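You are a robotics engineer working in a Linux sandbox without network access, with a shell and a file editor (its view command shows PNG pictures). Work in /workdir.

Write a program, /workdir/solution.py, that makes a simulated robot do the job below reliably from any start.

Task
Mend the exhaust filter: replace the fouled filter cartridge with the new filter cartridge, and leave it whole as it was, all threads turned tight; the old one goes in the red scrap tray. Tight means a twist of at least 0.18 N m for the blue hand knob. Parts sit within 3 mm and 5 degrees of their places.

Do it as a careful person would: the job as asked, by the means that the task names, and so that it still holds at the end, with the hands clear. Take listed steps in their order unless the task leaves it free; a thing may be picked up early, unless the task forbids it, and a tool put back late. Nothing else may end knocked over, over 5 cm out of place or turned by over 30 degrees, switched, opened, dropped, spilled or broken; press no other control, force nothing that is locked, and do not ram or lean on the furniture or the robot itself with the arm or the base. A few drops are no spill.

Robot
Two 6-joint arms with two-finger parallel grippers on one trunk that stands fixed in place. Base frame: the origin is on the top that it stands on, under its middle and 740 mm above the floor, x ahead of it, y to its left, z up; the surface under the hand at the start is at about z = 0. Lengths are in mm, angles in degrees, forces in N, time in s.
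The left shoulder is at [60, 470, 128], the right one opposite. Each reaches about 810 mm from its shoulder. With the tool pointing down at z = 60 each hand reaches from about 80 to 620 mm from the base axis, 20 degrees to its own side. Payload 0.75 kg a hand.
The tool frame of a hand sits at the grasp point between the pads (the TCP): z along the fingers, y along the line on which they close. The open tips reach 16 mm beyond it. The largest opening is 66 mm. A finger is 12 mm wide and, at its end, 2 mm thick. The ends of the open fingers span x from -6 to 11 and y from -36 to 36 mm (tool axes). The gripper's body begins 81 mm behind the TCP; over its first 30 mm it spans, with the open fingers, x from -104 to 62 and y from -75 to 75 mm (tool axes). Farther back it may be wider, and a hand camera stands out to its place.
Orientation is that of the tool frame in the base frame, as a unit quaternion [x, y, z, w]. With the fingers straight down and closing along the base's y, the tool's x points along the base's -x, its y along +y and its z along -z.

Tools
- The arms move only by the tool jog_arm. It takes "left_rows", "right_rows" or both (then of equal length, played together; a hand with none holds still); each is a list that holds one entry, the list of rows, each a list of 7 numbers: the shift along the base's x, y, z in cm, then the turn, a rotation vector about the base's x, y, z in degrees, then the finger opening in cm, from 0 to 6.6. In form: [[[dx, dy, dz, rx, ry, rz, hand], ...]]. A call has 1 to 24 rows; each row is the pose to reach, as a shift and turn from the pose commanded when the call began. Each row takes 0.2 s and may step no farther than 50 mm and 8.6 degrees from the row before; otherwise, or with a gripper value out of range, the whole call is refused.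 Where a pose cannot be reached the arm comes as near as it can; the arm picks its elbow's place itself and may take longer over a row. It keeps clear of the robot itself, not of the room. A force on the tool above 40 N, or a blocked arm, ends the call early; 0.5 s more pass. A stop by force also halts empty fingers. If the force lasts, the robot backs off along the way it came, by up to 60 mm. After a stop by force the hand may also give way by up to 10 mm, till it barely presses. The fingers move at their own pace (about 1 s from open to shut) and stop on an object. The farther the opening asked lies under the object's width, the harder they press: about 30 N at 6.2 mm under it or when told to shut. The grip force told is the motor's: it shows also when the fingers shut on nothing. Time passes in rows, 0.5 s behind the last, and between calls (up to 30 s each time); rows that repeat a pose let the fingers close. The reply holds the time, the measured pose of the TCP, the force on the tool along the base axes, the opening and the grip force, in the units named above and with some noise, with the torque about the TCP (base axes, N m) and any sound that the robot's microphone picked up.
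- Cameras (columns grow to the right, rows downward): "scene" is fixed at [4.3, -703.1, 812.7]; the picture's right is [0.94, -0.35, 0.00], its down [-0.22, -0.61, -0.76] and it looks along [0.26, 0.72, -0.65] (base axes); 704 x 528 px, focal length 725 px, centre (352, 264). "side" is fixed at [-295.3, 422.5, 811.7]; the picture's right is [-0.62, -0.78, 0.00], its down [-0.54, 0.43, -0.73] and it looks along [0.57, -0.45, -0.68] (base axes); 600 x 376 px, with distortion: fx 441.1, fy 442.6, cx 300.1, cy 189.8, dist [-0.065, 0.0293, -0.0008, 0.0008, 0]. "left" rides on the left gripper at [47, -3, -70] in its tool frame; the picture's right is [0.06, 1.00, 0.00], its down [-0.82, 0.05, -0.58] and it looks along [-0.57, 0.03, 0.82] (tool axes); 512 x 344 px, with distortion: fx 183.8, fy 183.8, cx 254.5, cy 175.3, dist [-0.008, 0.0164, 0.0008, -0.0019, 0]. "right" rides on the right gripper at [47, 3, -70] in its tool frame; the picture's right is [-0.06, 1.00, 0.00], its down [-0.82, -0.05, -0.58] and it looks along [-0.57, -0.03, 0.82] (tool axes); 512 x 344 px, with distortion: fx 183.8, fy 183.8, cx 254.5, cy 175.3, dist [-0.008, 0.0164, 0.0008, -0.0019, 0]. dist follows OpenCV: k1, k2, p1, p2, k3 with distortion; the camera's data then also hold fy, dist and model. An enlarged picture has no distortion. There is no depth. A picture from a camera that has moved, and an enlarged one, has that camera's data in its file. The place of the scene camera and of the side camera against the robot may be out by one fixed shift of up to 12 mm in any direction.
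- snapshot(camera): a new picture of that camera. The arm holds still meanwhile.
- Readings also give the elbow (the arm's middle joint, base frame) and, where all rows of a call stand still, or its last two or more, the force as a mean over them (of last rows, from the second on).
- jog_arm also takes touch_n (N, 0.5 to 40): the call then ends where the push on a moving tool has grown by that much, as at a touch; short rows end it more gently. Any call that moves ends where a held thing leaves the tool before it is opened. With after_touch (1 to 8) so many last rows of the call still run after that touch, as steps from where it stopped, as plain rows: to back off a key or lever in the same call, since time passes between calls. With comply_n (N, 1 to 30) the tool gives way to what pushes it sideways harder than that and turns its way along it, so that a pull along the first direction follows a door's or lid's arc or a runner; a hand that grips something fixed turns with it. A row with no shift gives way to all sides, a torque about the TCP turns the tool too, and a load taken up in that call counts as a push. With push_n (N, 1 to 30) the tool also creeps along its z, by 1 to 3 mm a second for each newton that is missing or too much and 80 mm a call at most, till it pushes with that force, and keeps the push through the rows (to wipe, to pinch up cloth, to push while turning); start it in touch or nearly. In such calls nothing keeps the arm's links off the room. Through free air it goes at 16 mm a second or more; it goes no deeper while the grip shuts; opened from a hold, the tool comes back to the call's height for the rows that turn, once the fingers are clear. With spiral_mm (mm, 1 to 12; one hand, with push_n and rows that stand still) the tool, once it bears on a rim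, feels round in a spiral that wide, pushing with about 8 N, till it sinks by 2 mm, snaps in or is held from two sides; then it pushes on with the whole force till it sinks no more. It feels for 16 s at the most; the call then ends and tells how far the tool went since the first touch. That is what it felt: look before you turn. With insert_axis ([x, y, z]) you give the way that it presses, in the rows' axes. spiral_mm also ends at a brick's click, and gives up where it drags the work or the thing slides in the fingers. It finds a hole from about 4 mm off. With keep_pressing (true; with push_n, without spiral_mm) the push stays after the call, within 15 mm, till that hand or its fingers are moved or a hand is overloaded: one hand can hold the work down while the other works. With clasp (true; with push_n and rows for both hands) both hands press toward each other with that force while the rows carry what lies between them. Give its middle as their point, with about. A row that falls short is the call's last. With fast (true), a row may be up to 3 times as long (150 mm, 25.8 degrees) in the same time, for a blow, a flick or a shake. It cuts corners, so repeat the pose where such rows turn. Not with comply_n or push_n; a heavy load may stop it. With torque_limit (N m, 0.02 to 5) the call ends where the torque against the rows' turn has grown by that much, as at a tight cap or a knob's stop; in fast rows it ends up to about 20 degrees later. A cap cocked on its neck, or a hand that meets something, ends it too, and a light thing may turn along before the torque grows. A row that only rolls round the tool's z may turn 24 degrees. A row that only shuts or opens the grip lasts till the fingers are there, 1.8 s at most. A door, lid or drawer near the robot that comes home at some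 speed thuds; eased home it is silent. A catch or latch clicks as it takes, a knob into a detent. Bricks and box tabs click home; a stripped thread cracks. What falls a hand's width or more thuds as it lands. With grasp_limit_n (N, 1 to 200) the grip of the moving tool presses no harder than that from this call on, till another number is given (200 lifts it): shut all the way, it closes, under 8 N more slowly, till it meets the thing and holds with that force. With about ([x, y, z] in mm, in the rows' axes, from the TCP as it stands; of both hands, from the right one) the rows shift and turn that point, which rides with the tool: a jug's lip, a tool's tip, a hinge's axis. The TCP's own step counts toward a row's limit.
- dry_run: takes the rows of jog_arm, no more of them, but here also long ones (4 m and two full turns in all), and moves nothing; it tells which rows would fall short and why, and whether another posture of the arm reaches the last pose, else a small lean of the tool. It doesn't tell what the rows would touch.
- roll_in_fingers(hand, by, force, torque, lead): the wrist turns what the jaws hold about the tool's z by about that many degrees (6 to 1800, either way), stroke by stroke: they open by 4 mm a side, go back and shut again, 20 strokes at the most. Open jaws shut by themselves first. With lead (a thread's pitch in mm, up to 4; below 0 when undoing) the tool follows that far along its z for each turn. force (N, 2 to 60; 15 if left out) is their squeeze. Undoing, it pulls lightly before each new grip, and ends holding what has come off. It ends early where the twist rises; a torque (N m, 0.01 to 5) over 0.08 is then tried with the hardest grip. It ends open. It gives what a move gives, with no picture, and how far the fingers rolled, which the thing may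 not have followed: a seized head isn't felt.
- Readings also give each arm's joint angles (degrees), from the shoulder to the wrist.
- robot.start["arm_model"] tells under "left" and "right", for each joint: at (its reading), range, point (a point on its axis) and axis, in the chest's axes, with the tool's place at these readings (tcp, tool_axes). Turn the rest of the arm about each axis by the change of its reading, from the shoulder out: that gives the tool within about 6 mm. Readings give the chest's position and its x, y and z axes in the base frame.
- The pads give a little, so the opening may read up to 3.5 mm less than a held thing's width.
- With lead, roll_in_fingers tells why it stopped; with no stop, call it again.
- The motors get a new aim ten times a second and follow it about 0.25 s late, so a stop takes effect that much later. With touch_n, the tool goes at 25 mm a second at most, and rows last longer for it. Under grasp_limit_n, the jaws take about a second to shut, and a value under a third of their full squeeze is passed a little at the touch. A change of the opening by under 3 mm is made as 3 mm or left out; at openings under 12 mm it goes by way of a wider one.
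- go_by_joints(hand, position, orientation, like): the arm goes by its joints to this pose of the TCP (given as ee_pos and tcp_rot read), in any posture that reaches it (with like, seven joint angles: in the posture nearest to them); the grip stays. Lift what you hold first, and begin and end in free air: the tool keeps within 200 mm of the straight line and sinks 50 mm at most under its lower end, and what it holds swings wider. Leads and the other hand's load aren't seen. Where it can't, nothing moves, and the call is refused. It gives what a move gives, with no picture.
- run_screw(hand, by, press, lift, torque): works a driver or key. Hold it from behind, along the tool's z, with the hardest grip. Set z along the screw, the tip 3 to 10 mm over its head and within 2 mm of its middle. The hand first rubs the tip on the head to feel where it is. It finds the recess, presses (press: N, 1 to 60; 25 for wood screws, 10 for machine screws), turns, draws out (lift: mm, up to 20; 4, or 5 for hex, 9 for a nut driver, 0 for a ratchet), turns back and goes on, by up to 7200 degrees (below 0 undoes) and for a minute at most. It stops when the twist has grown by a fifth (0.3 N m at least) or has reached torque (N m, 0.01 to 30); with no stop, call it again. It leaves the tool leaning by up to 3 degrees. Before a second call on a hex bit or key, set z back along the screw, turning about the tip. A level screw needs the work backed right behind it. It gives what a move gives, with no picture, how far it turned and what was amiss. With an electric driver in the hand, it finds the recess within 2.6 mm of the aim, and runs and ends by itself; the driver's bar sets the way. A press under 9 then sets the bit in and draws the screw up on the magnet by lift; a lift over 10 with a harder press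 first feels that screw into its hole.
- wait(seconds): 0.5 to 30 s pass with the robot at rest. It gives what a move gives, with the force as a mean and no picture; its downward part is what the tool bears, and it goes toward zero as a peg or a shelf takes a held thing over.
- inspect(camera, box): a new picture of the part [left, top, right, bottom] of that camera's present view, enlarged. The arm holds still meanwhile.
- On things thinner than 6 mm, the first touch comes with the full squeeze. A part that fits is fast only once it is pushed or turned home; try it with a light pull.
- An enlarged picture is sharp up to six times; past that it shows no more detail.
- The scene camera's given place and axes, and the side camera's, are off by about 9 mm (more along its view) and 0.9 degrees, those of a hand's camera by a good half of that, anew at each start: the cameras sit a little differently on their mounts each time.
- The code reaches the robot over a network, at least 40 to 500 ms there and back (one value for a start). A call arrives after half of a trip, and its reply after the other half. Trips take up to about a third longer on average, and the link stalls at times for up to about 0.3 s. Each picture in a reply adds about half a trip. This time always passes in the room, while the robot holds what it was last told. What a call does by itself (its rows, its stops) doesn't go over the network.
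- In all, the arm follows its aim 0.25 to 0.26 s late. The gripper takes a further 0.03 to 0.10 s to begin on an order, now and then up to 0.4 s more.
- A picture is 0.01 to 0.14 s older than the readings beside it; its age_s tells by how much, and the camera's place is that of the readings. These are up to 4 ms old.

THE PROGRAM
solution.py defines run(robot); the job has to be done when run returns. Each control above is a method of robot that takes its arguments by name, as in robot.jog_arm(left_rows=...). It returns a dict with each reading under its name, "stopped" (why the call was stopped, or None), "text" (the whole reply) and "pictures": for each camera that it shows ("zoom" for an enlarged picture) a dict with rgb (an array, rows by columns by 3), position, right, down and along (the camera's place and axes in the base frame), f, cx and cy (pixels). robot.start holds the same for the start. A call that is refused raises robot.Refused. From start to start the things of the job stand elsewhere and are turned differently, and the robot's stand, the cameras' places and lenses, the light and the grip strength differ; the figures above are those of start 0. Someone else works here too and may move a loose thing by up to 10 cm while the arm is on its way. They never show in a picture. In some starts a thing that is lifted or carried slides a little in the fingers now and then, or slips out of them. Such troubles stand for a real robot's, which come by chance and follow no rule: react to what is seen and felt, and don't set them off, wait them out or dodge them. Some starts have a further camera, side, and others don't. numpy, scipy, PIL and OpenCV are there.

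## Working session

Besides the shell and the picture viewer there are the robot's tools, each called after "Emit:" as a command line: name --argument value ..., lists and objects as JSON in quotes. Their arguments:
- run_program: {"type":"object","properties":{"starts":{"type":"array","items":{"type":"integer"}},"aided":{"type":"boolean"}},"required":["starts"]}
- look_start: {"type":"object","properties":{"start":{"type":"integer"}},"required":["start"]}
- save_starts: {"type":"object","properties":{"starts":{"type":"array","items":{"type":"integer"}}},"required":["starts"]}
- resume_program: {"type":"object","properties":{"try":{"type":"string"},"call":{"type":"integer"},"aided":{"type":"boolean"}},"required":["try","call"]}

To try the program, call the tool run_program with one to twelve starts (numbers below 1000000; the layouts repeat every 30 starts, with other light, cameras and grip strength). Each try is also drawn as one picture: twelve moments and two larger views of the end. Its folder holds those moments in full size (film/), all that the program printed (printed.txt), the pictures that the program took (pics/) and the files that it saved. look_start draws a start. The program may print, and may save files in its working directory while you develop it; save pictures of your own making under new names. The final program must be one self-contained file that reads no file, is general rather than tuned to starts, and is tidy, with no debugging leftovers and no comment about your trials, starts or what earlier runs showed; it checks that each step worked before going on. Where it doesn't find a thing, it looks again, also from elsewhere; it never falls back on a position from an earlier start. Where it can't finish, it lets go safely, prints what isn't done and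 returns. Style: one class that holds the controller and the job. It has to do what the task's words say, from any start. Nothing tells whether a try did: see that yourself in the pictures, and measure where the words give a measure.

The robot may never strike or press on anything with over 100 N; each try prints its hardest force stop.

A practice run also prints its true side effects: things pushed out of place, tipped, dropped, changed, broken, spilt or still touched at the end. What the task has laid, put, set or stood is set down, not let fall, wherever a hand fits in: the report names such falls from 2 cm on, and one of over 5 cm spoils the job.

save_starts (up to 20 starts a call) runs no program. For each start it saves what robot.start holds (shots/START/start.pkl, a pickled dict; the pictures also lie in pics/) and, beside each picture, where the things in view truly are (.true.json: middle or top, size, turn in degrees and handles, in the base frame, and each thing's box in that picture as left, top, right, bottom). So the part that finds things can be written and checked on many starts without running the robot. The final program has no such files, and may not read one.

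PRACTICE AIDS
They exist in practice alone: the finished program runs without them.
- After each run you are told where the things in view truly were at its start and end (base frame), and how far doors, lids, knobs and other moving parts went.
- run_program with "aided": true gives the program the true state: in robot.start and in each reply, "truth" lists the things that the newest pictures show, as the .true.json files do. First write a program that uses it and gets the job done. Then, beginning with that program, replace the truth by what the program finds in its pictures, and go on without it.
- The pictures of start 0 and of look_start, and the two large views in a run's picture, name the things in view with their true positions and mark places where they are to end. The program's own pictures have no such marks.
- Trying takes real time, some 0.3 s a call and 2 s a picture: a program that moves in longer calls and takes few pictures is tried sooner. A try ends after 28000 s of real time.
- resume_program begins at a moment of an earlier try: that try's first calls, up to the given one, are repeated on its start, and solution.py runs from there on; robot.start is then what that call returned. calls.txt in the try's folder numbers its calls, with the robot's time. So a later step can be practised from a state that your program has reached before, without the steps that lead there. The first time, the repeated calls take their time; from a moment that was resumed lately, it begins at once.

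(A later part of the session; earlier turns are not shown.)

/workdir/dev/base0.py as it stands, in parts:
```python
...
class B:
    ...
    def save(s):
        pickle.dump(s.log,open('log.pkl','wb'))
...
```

View /workdir/v/c0.png

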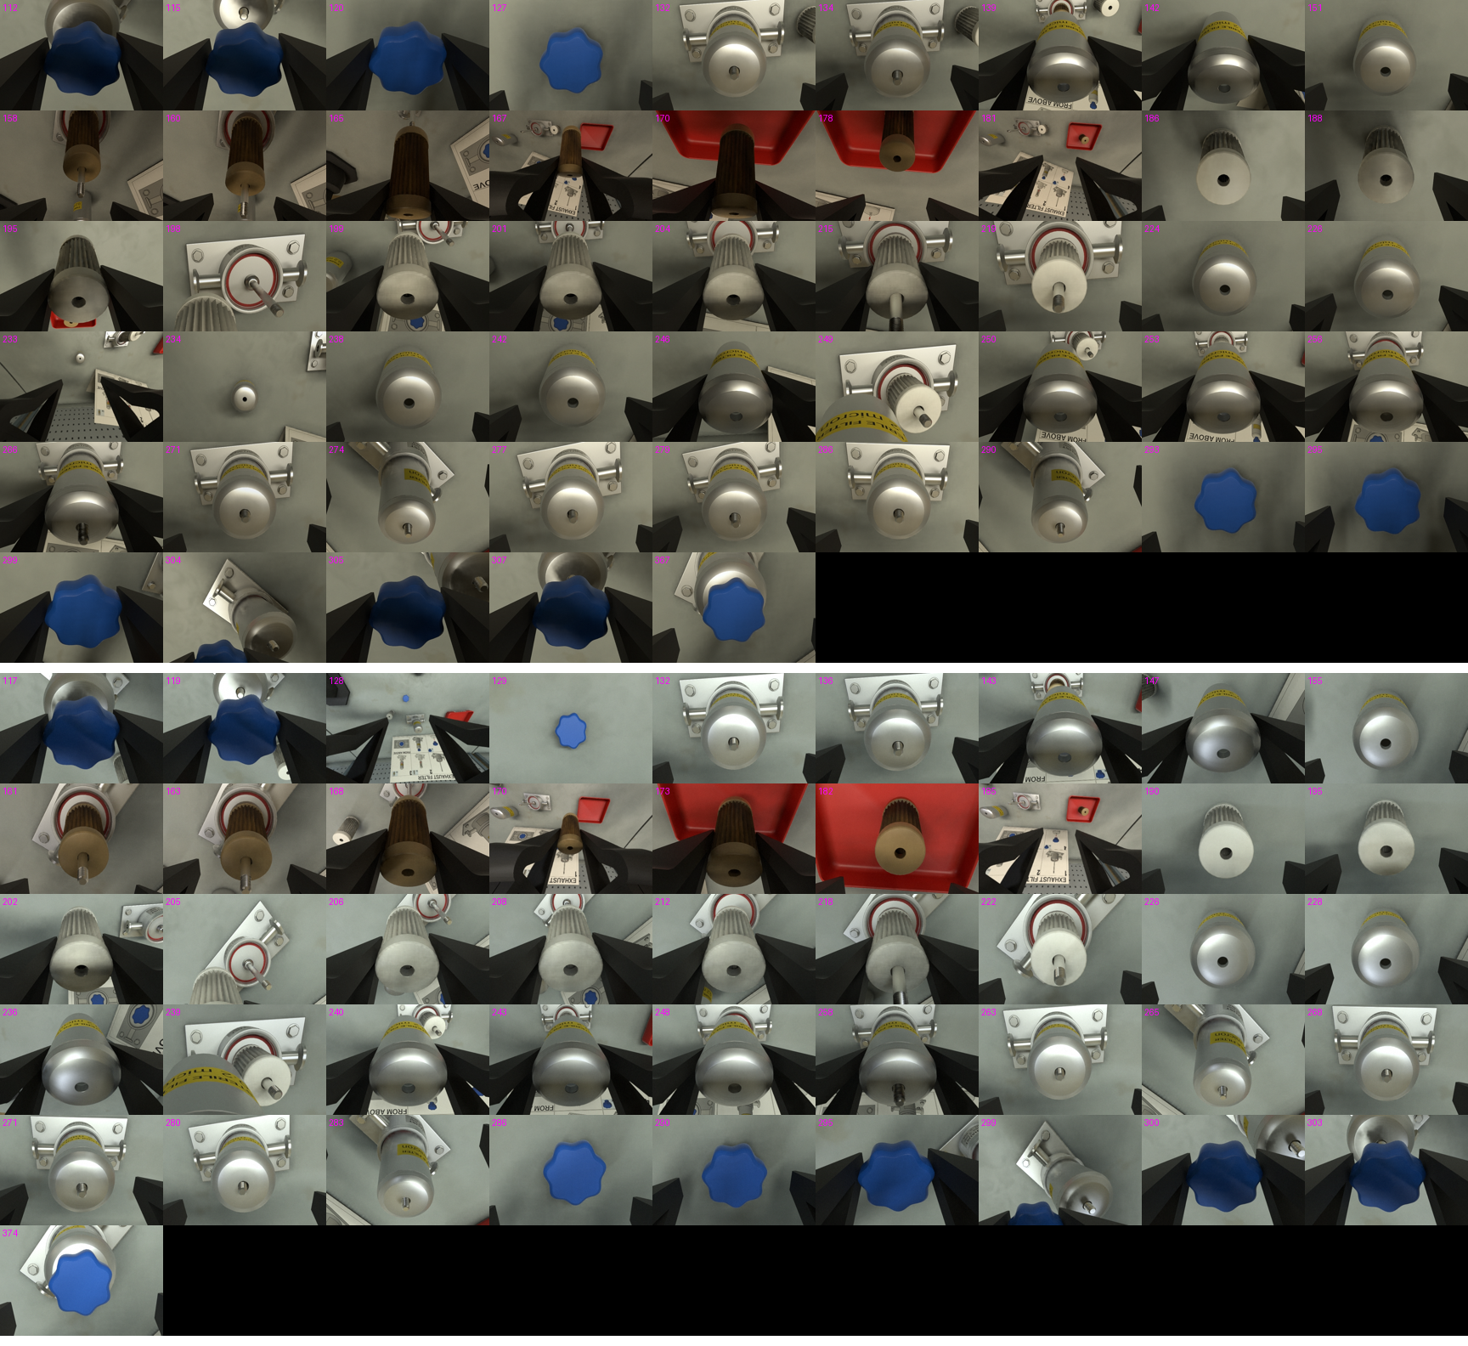

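View /workdir/v/c1.png

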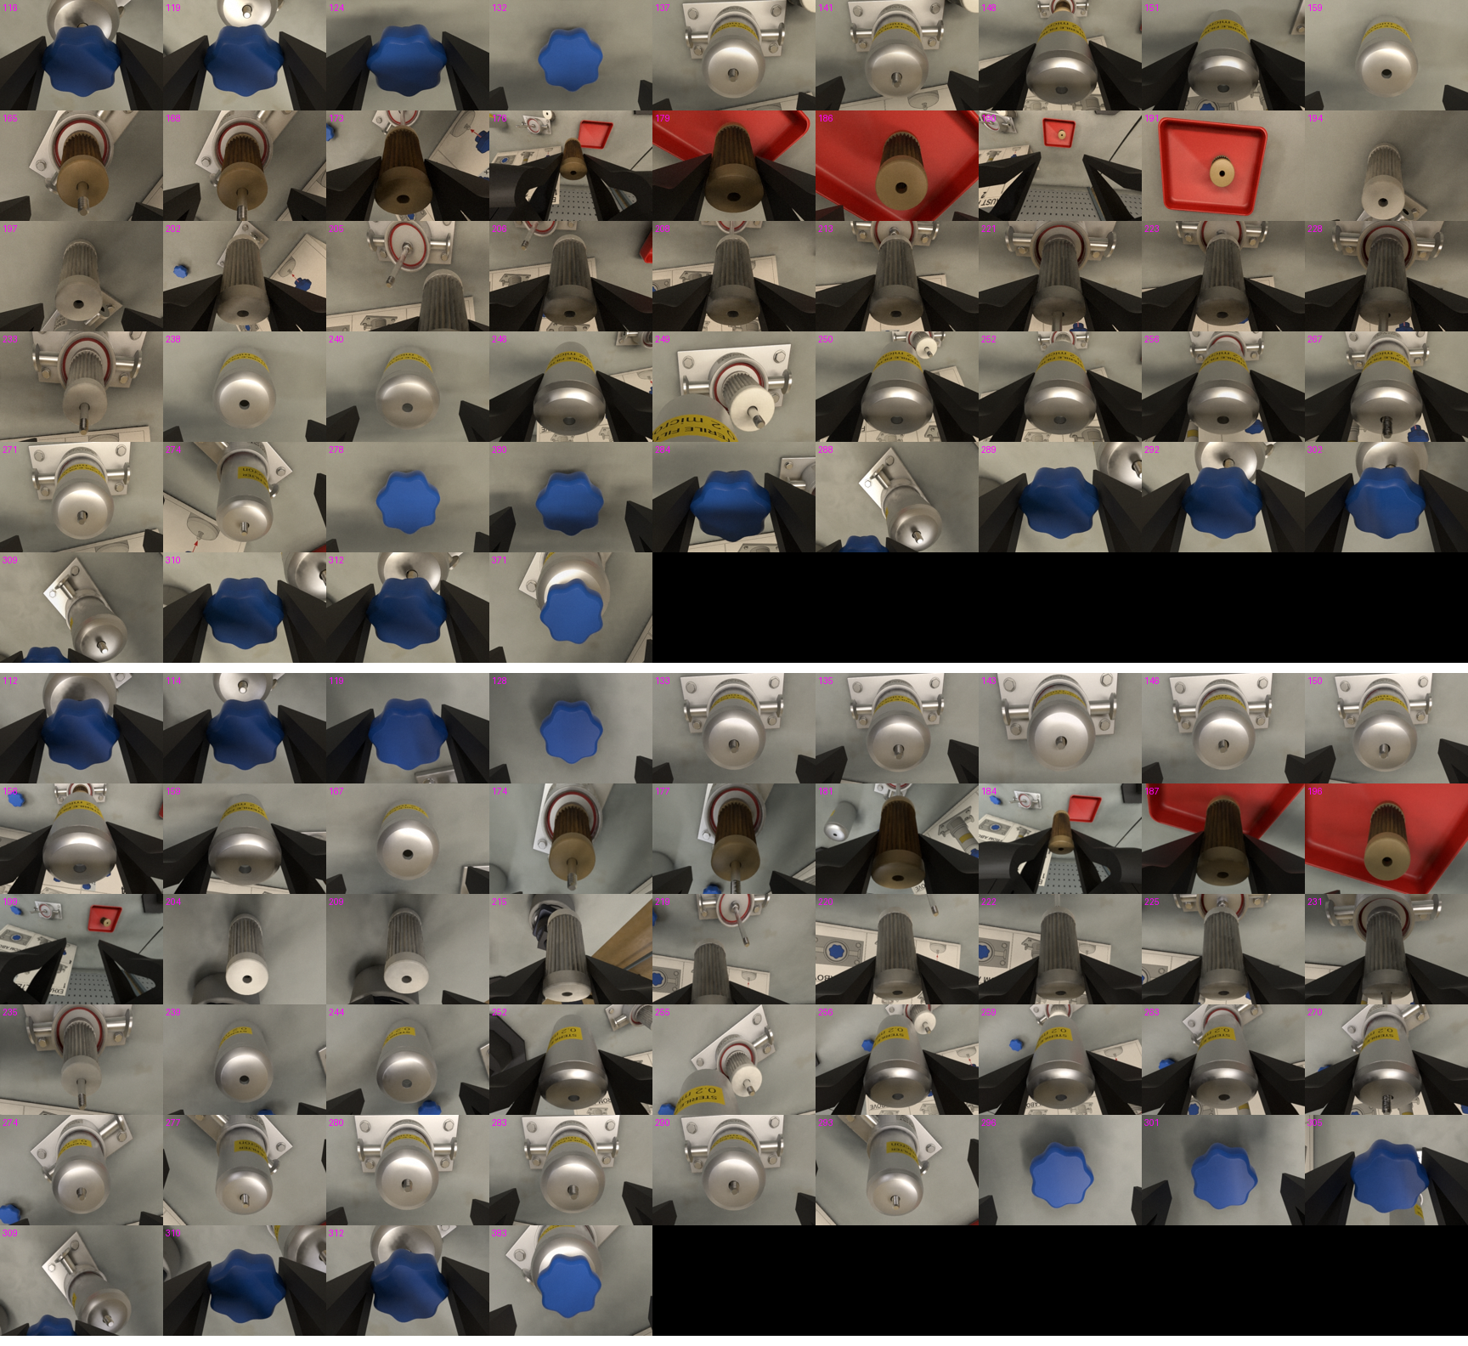

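```bash
cd /workdir; python3 - <<'EOF'
import glob
from PIL import Image, ImageDraw
W,H,N=128,87,14
for name,rs in (('c0',('051_start139','051_start142','051_start144','051_start145')),('c1',('051_start149','053_start151','053_start157'))):
    o=Image.new('RGB',(N*W,len(rs)*(4*H+10)),(255,255,255))
    for k,r in enumerate(rs):
        fs=[f for f in sorted(glob.glob(f'runs/{r}/pics/*.png')) if int(f.split('/')[-1][:3])>=70]
        for i,f in enumerate(fs):
            im=Image.open(f).convert('RGB').resize((W,H)); ImageDraw.Draw(im).text((3,3),(r[-3:]+' ' if i==0 else '')+f.split('/')[-1][:3],fill=(255,0,255)); o.paste(im,(i%N*W,k*(4*H+10)+i//N*H))
    o.save(f'v/{name}.png')
EOF
sed -n 188,197p runs/053_start152/calls.txt | tr '\n' ';'; echo; sed -n 106,117p runs/053_start162/calls.txt | tr '\n' ';'
```

```text
188 457.0 s jog_arm;189 457.5 s inspect;190 460.3 s jog_arm;191 462.8 s jog_arm;192 466.0 s jog_arm;193 468.1 s jog_arm;194 470.8 s jog_arm;195 473.0 s jog_arm;196 473.6 s snapshot;197 475.1 s inspect;
106 253.0 s inspect;107 255.1 s jog_arm;108 255.3 s inspect;109 257.8 s jog_arm;110 258.7 s jog_arm;111 260.2 s jog_arm;112 263.6 s jog_arm;113 265.5 s jog_arm;114 267.3 s jog_arm;115 267.5 s inspect;116 269.9 s jog_arm;117 271.2 s jog_arm;
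```

View /workdir/v/c0.png

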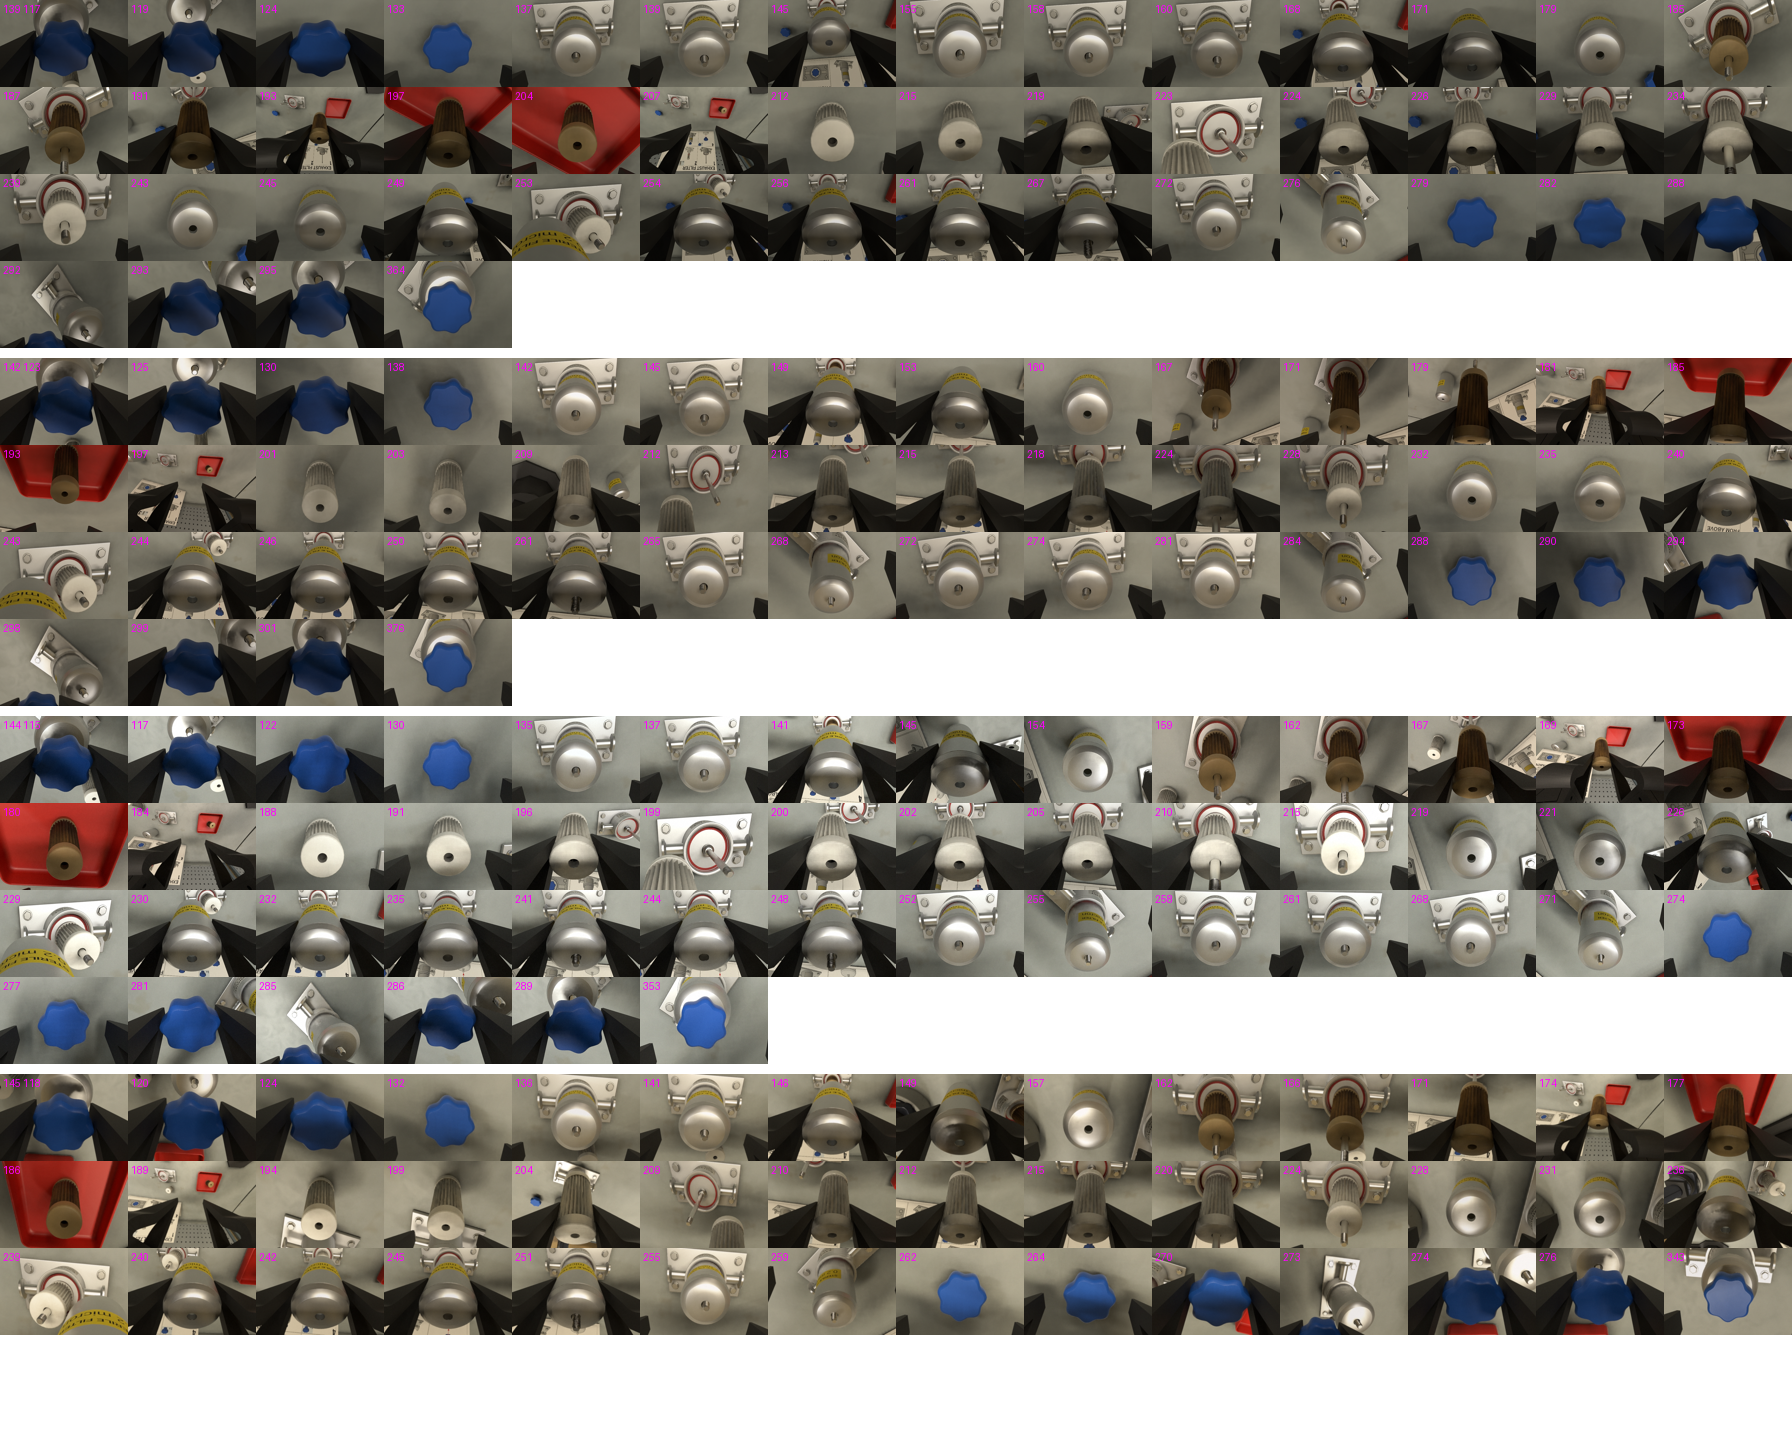

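View /workdir/v/c1.png

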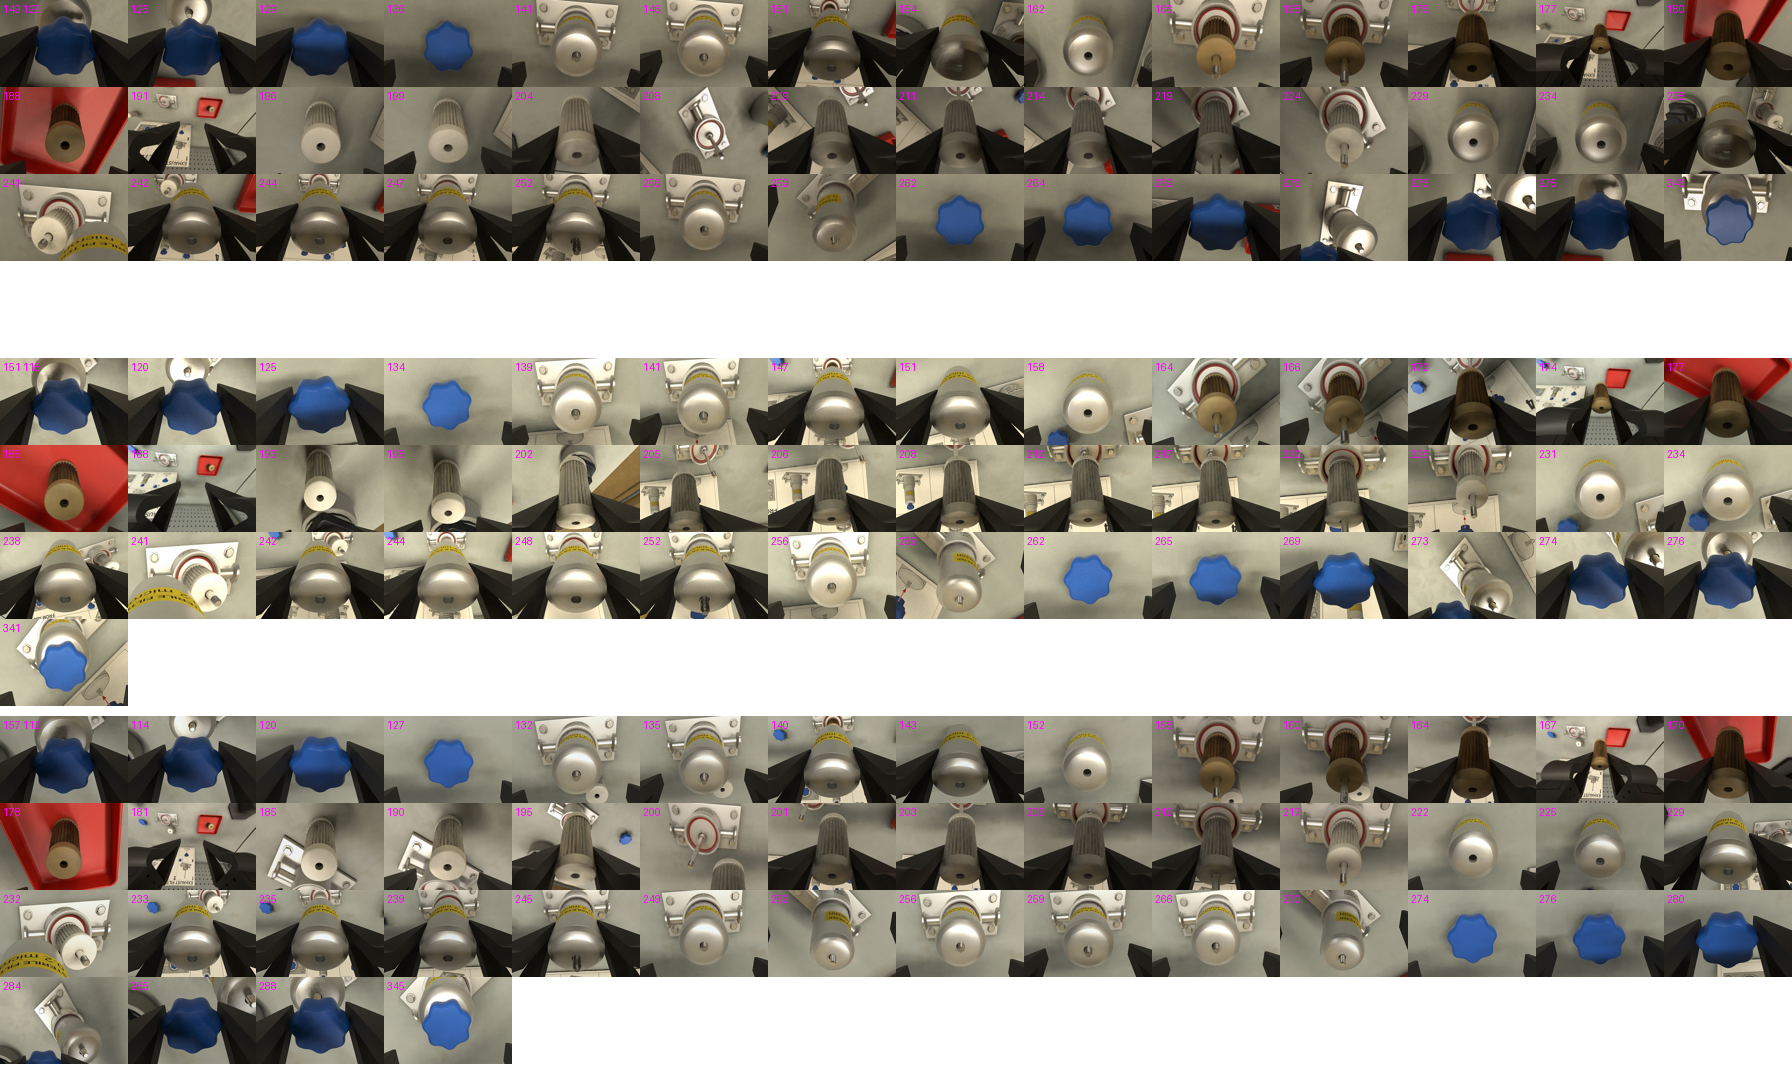

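View /workdir/v/b0.png

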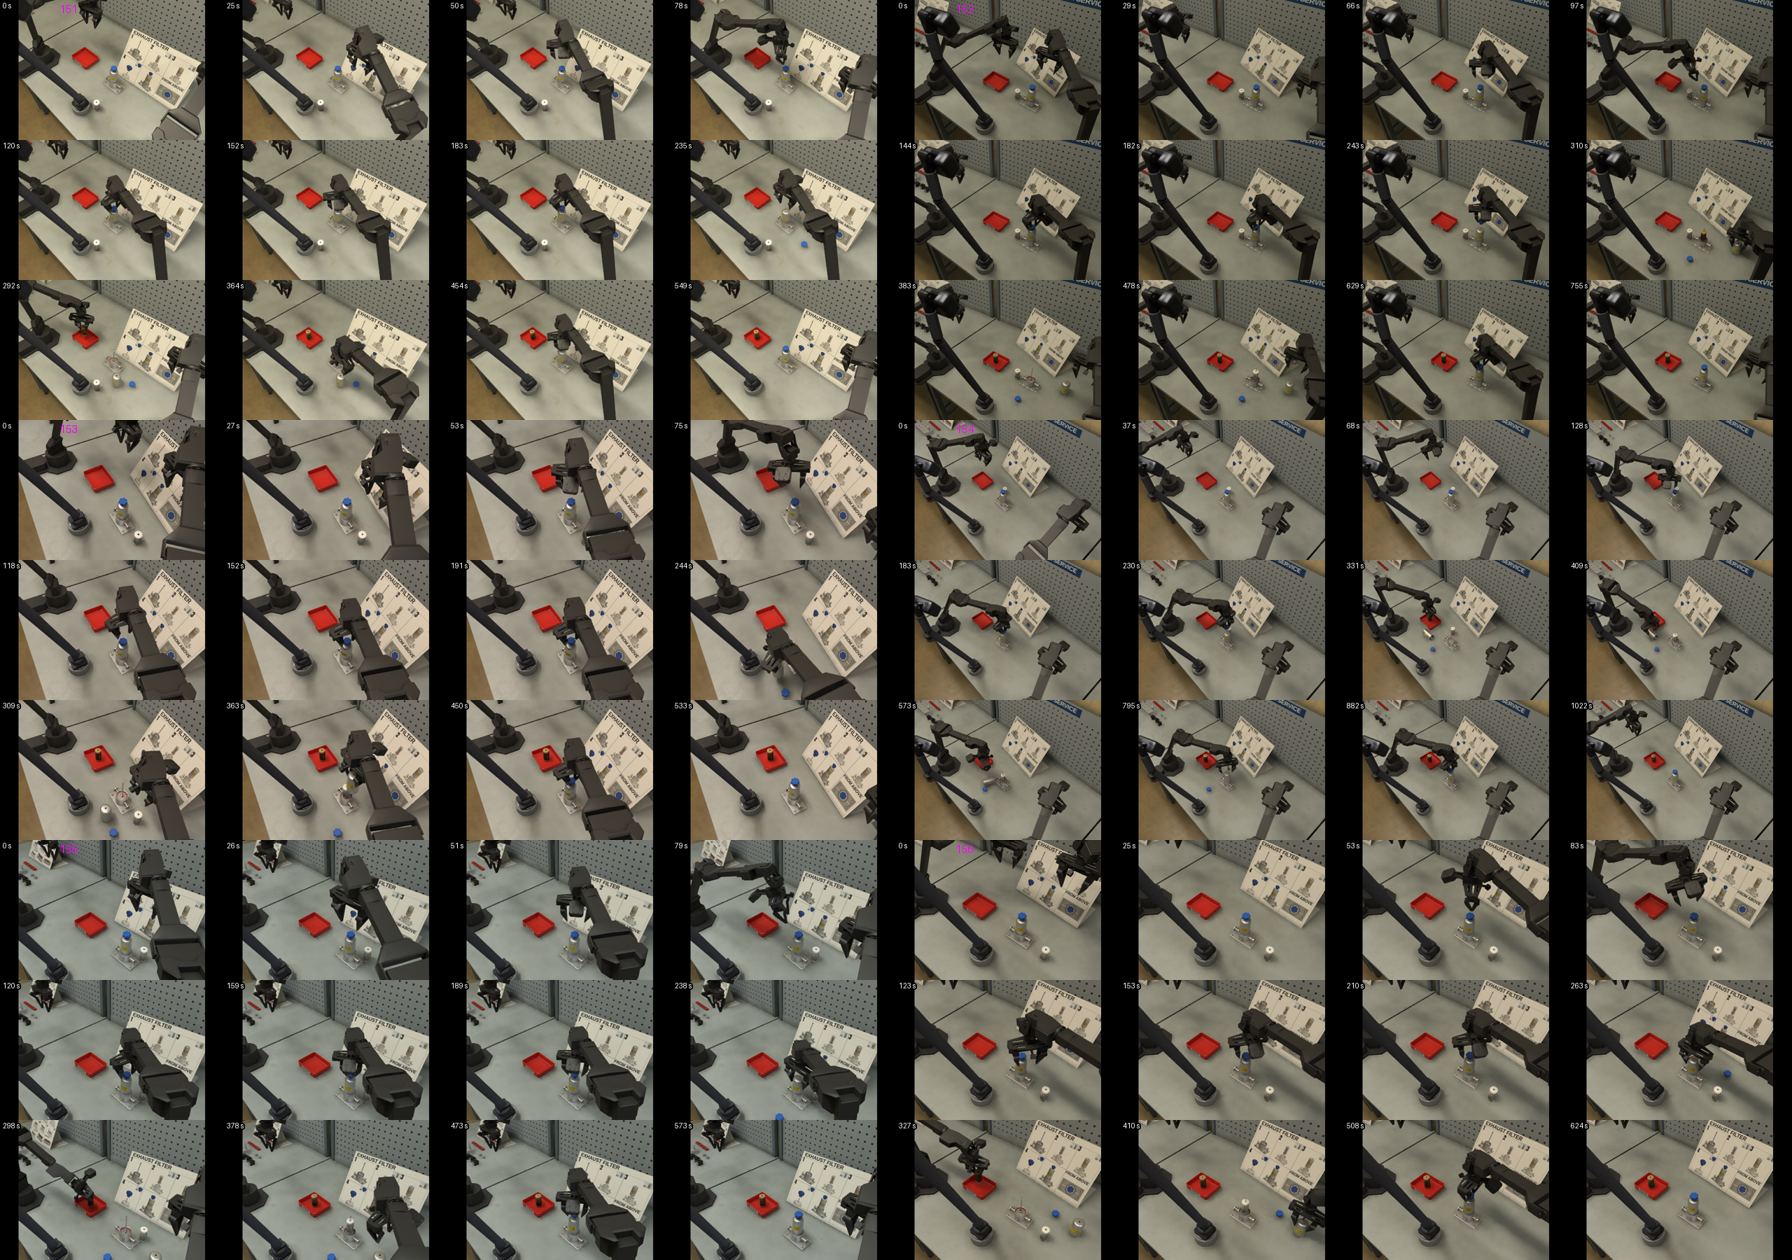

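View /workdir/v/b1.png

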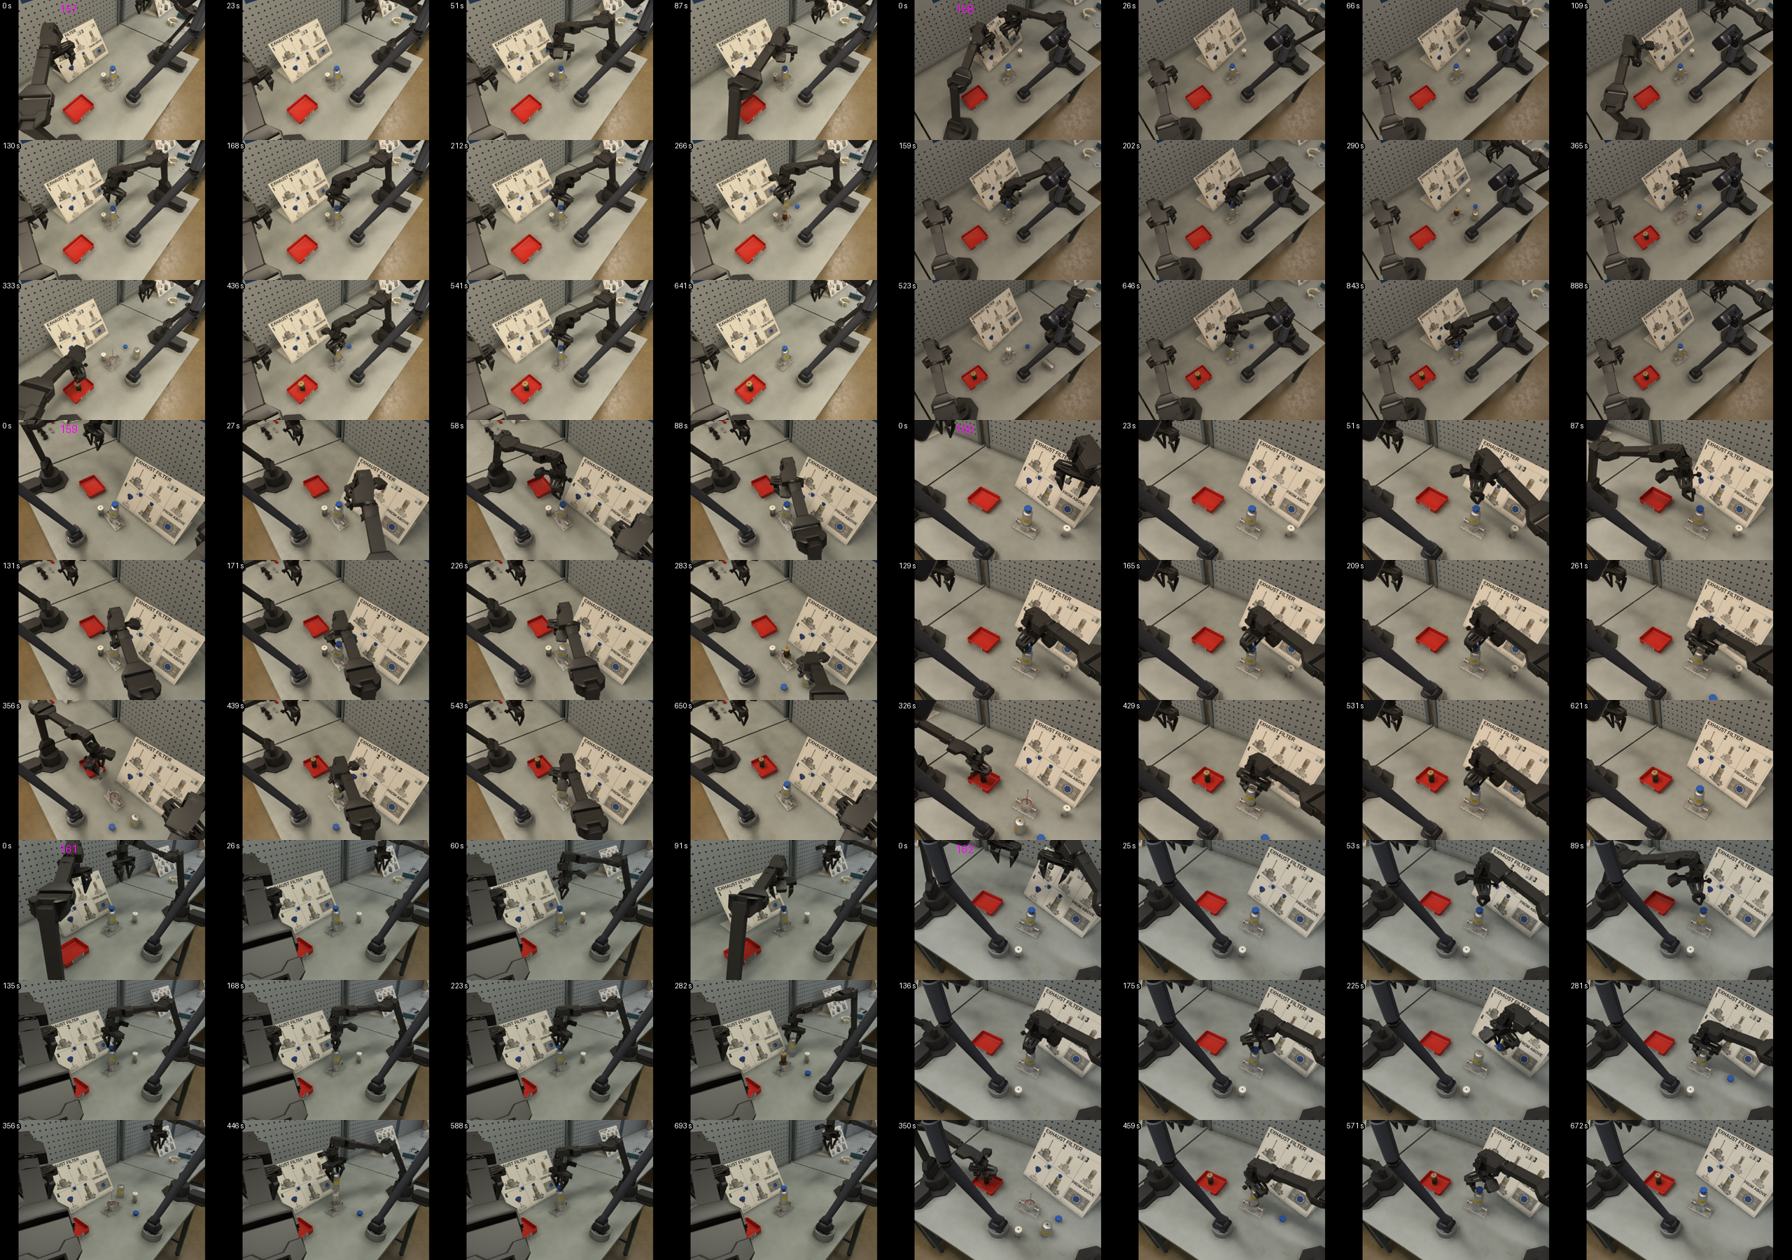

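```bash
cd /workdir && cmp solution.py dev/solution_v6.py && echo same && wc solution.py && python3 -m py_compile solution.py && echo compiles && grep -nE "^(import|from|class|def) " solution.py && echo --- && grep -nEi "open\(|pickle|np\.load|imread|imwrite|truth|\.save|debug|TODO|start [0-9]|trial|earlier run" solution.py; ls; ls -d runs/* 2>/dev/null | tail -5
```

```text
same
 1691 10306 83490 solution.py
compiles
6:from contextlib import suppress
7:from copy import copy
8:from itertools import product
9:from types import SimpleNamespace as Record
11:import cv2
12:import numpy as np
13:from numpy.linalg import inv, norm
14:from scipy import ndimage
15:from scipy.optimize import least_squares
16:from scipy.spatial.transform import Rotation
23:def unit(v):
27:def wrap(angle, period=360.0):
31:def turn(rotvec):
35:def turn_of(R):
39:def frame(p=(0, 0, 0), R=np.eye(3)):
45:def upright(p, yaw=0.0):
49:def raised(T, height):
53:def put(T, points):
57:def yaw_of(T):
61:def lean_of(T):
65:def stands(T):
69:def lies(T):
73:def heading_of(T):
78:def spun(T, yaw):
83:def nudged(T, change, pivot=(0, 0, 0)):
89:def change_to(T, other, pivot=(0, 0, 0)):
94:def pointing(p, yaw=0.0, tilt=0.0):
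105:def arm_pose(arm, q):
113:def arm_joints(arm, T):
124:def reach_margin(arm, T):
130:def wrist_line(arm, T):
138:def tilt_cost(tilt):
142:def eased(length):
155:def view_of(picture):
166:def project(view, points):
176:def point_at(view, pixel, height):
183:def scale_at(view, point):
188:def inside(view, pixels, margin=0):
192:def sample(view, pixels):
198:def tint(rgb, colour):
203:def blank(view, corners):
208:def visible(view, points, others=()):
225:def edges_of(points, tangents, outward, colour):
229:def line(a, b, count, outward, colour):
233:def circle(radius, z, count, colour):
239:def shape_of(body, colour=ANY, marks=(), leans=(0,)):
246:def surround(shape, pose, margin):
252:def lowest(shape, pose):
256:def resting(shape, spot, R):
261:def rests(shape, spot, lean, headings):
267:def laid(shape, grip, spot, lean):
274:def turned(shape, poses):
280:def lobed(radius, depth, angle):
284:def hidden(shape, points, eye, margin=-0.35):
296:def outline(shape, eye):
324:def edges_in(view, shape, pose, others):
340:def contrast(drop, colours):
345:def search(view, shape, poses, span, others=()):
374:def nearest_steps(view, edges, reach):
391:def fit(view, shape, prior, spread, others=()):
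423:def match(view, shape, priors, span, spread, others=()):
444:def plate_edges(x=33.33, y=61.5, z=4.7):
462:def finger_edges(side):
474:def finger_corners(side, opening, margin=0):
480:def hand_points(opening):
495:def distances_from(point):
499:def top_view(view, mask, height=0.0, others=()):
508:def tray_in(views):
522:def beyond(pose, size, points):
527:def is_brown(view, pose):
533:def label_bearing(view, pose):
546:def wrong_end(view, pose):
557:def right_way_round(view, shape, seen, spread, others):
564:def guesses(views, shape, lean, spot, reach, others):
581:def bare_pixels(view):
597:def clutter_heights(taken):
605:def clearance_field(heights):
610:def clearance(field, points):
628:class FilterJob:
1690:def run(robot):
---
1675:        todo = self.steps()
1681:            while todo:
1682:                self.persist(*todo[0][1:])
1683:                del todo[0]
1686:            print(f"Stopped because {trouble}. Not done: {', '.join(step[0] for step in todo)}.")
L
__pycache__
build.sh
dev
log.txt
pics
runs
shots
solution.py
src
src_v1
src_v2
src_v3
src_v4
src_v5
src_v6
start0
tab.py
v
runs/053_start158
runs/053_start159
runs/053_start160
runs/053_start161
runs/053_start162
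```

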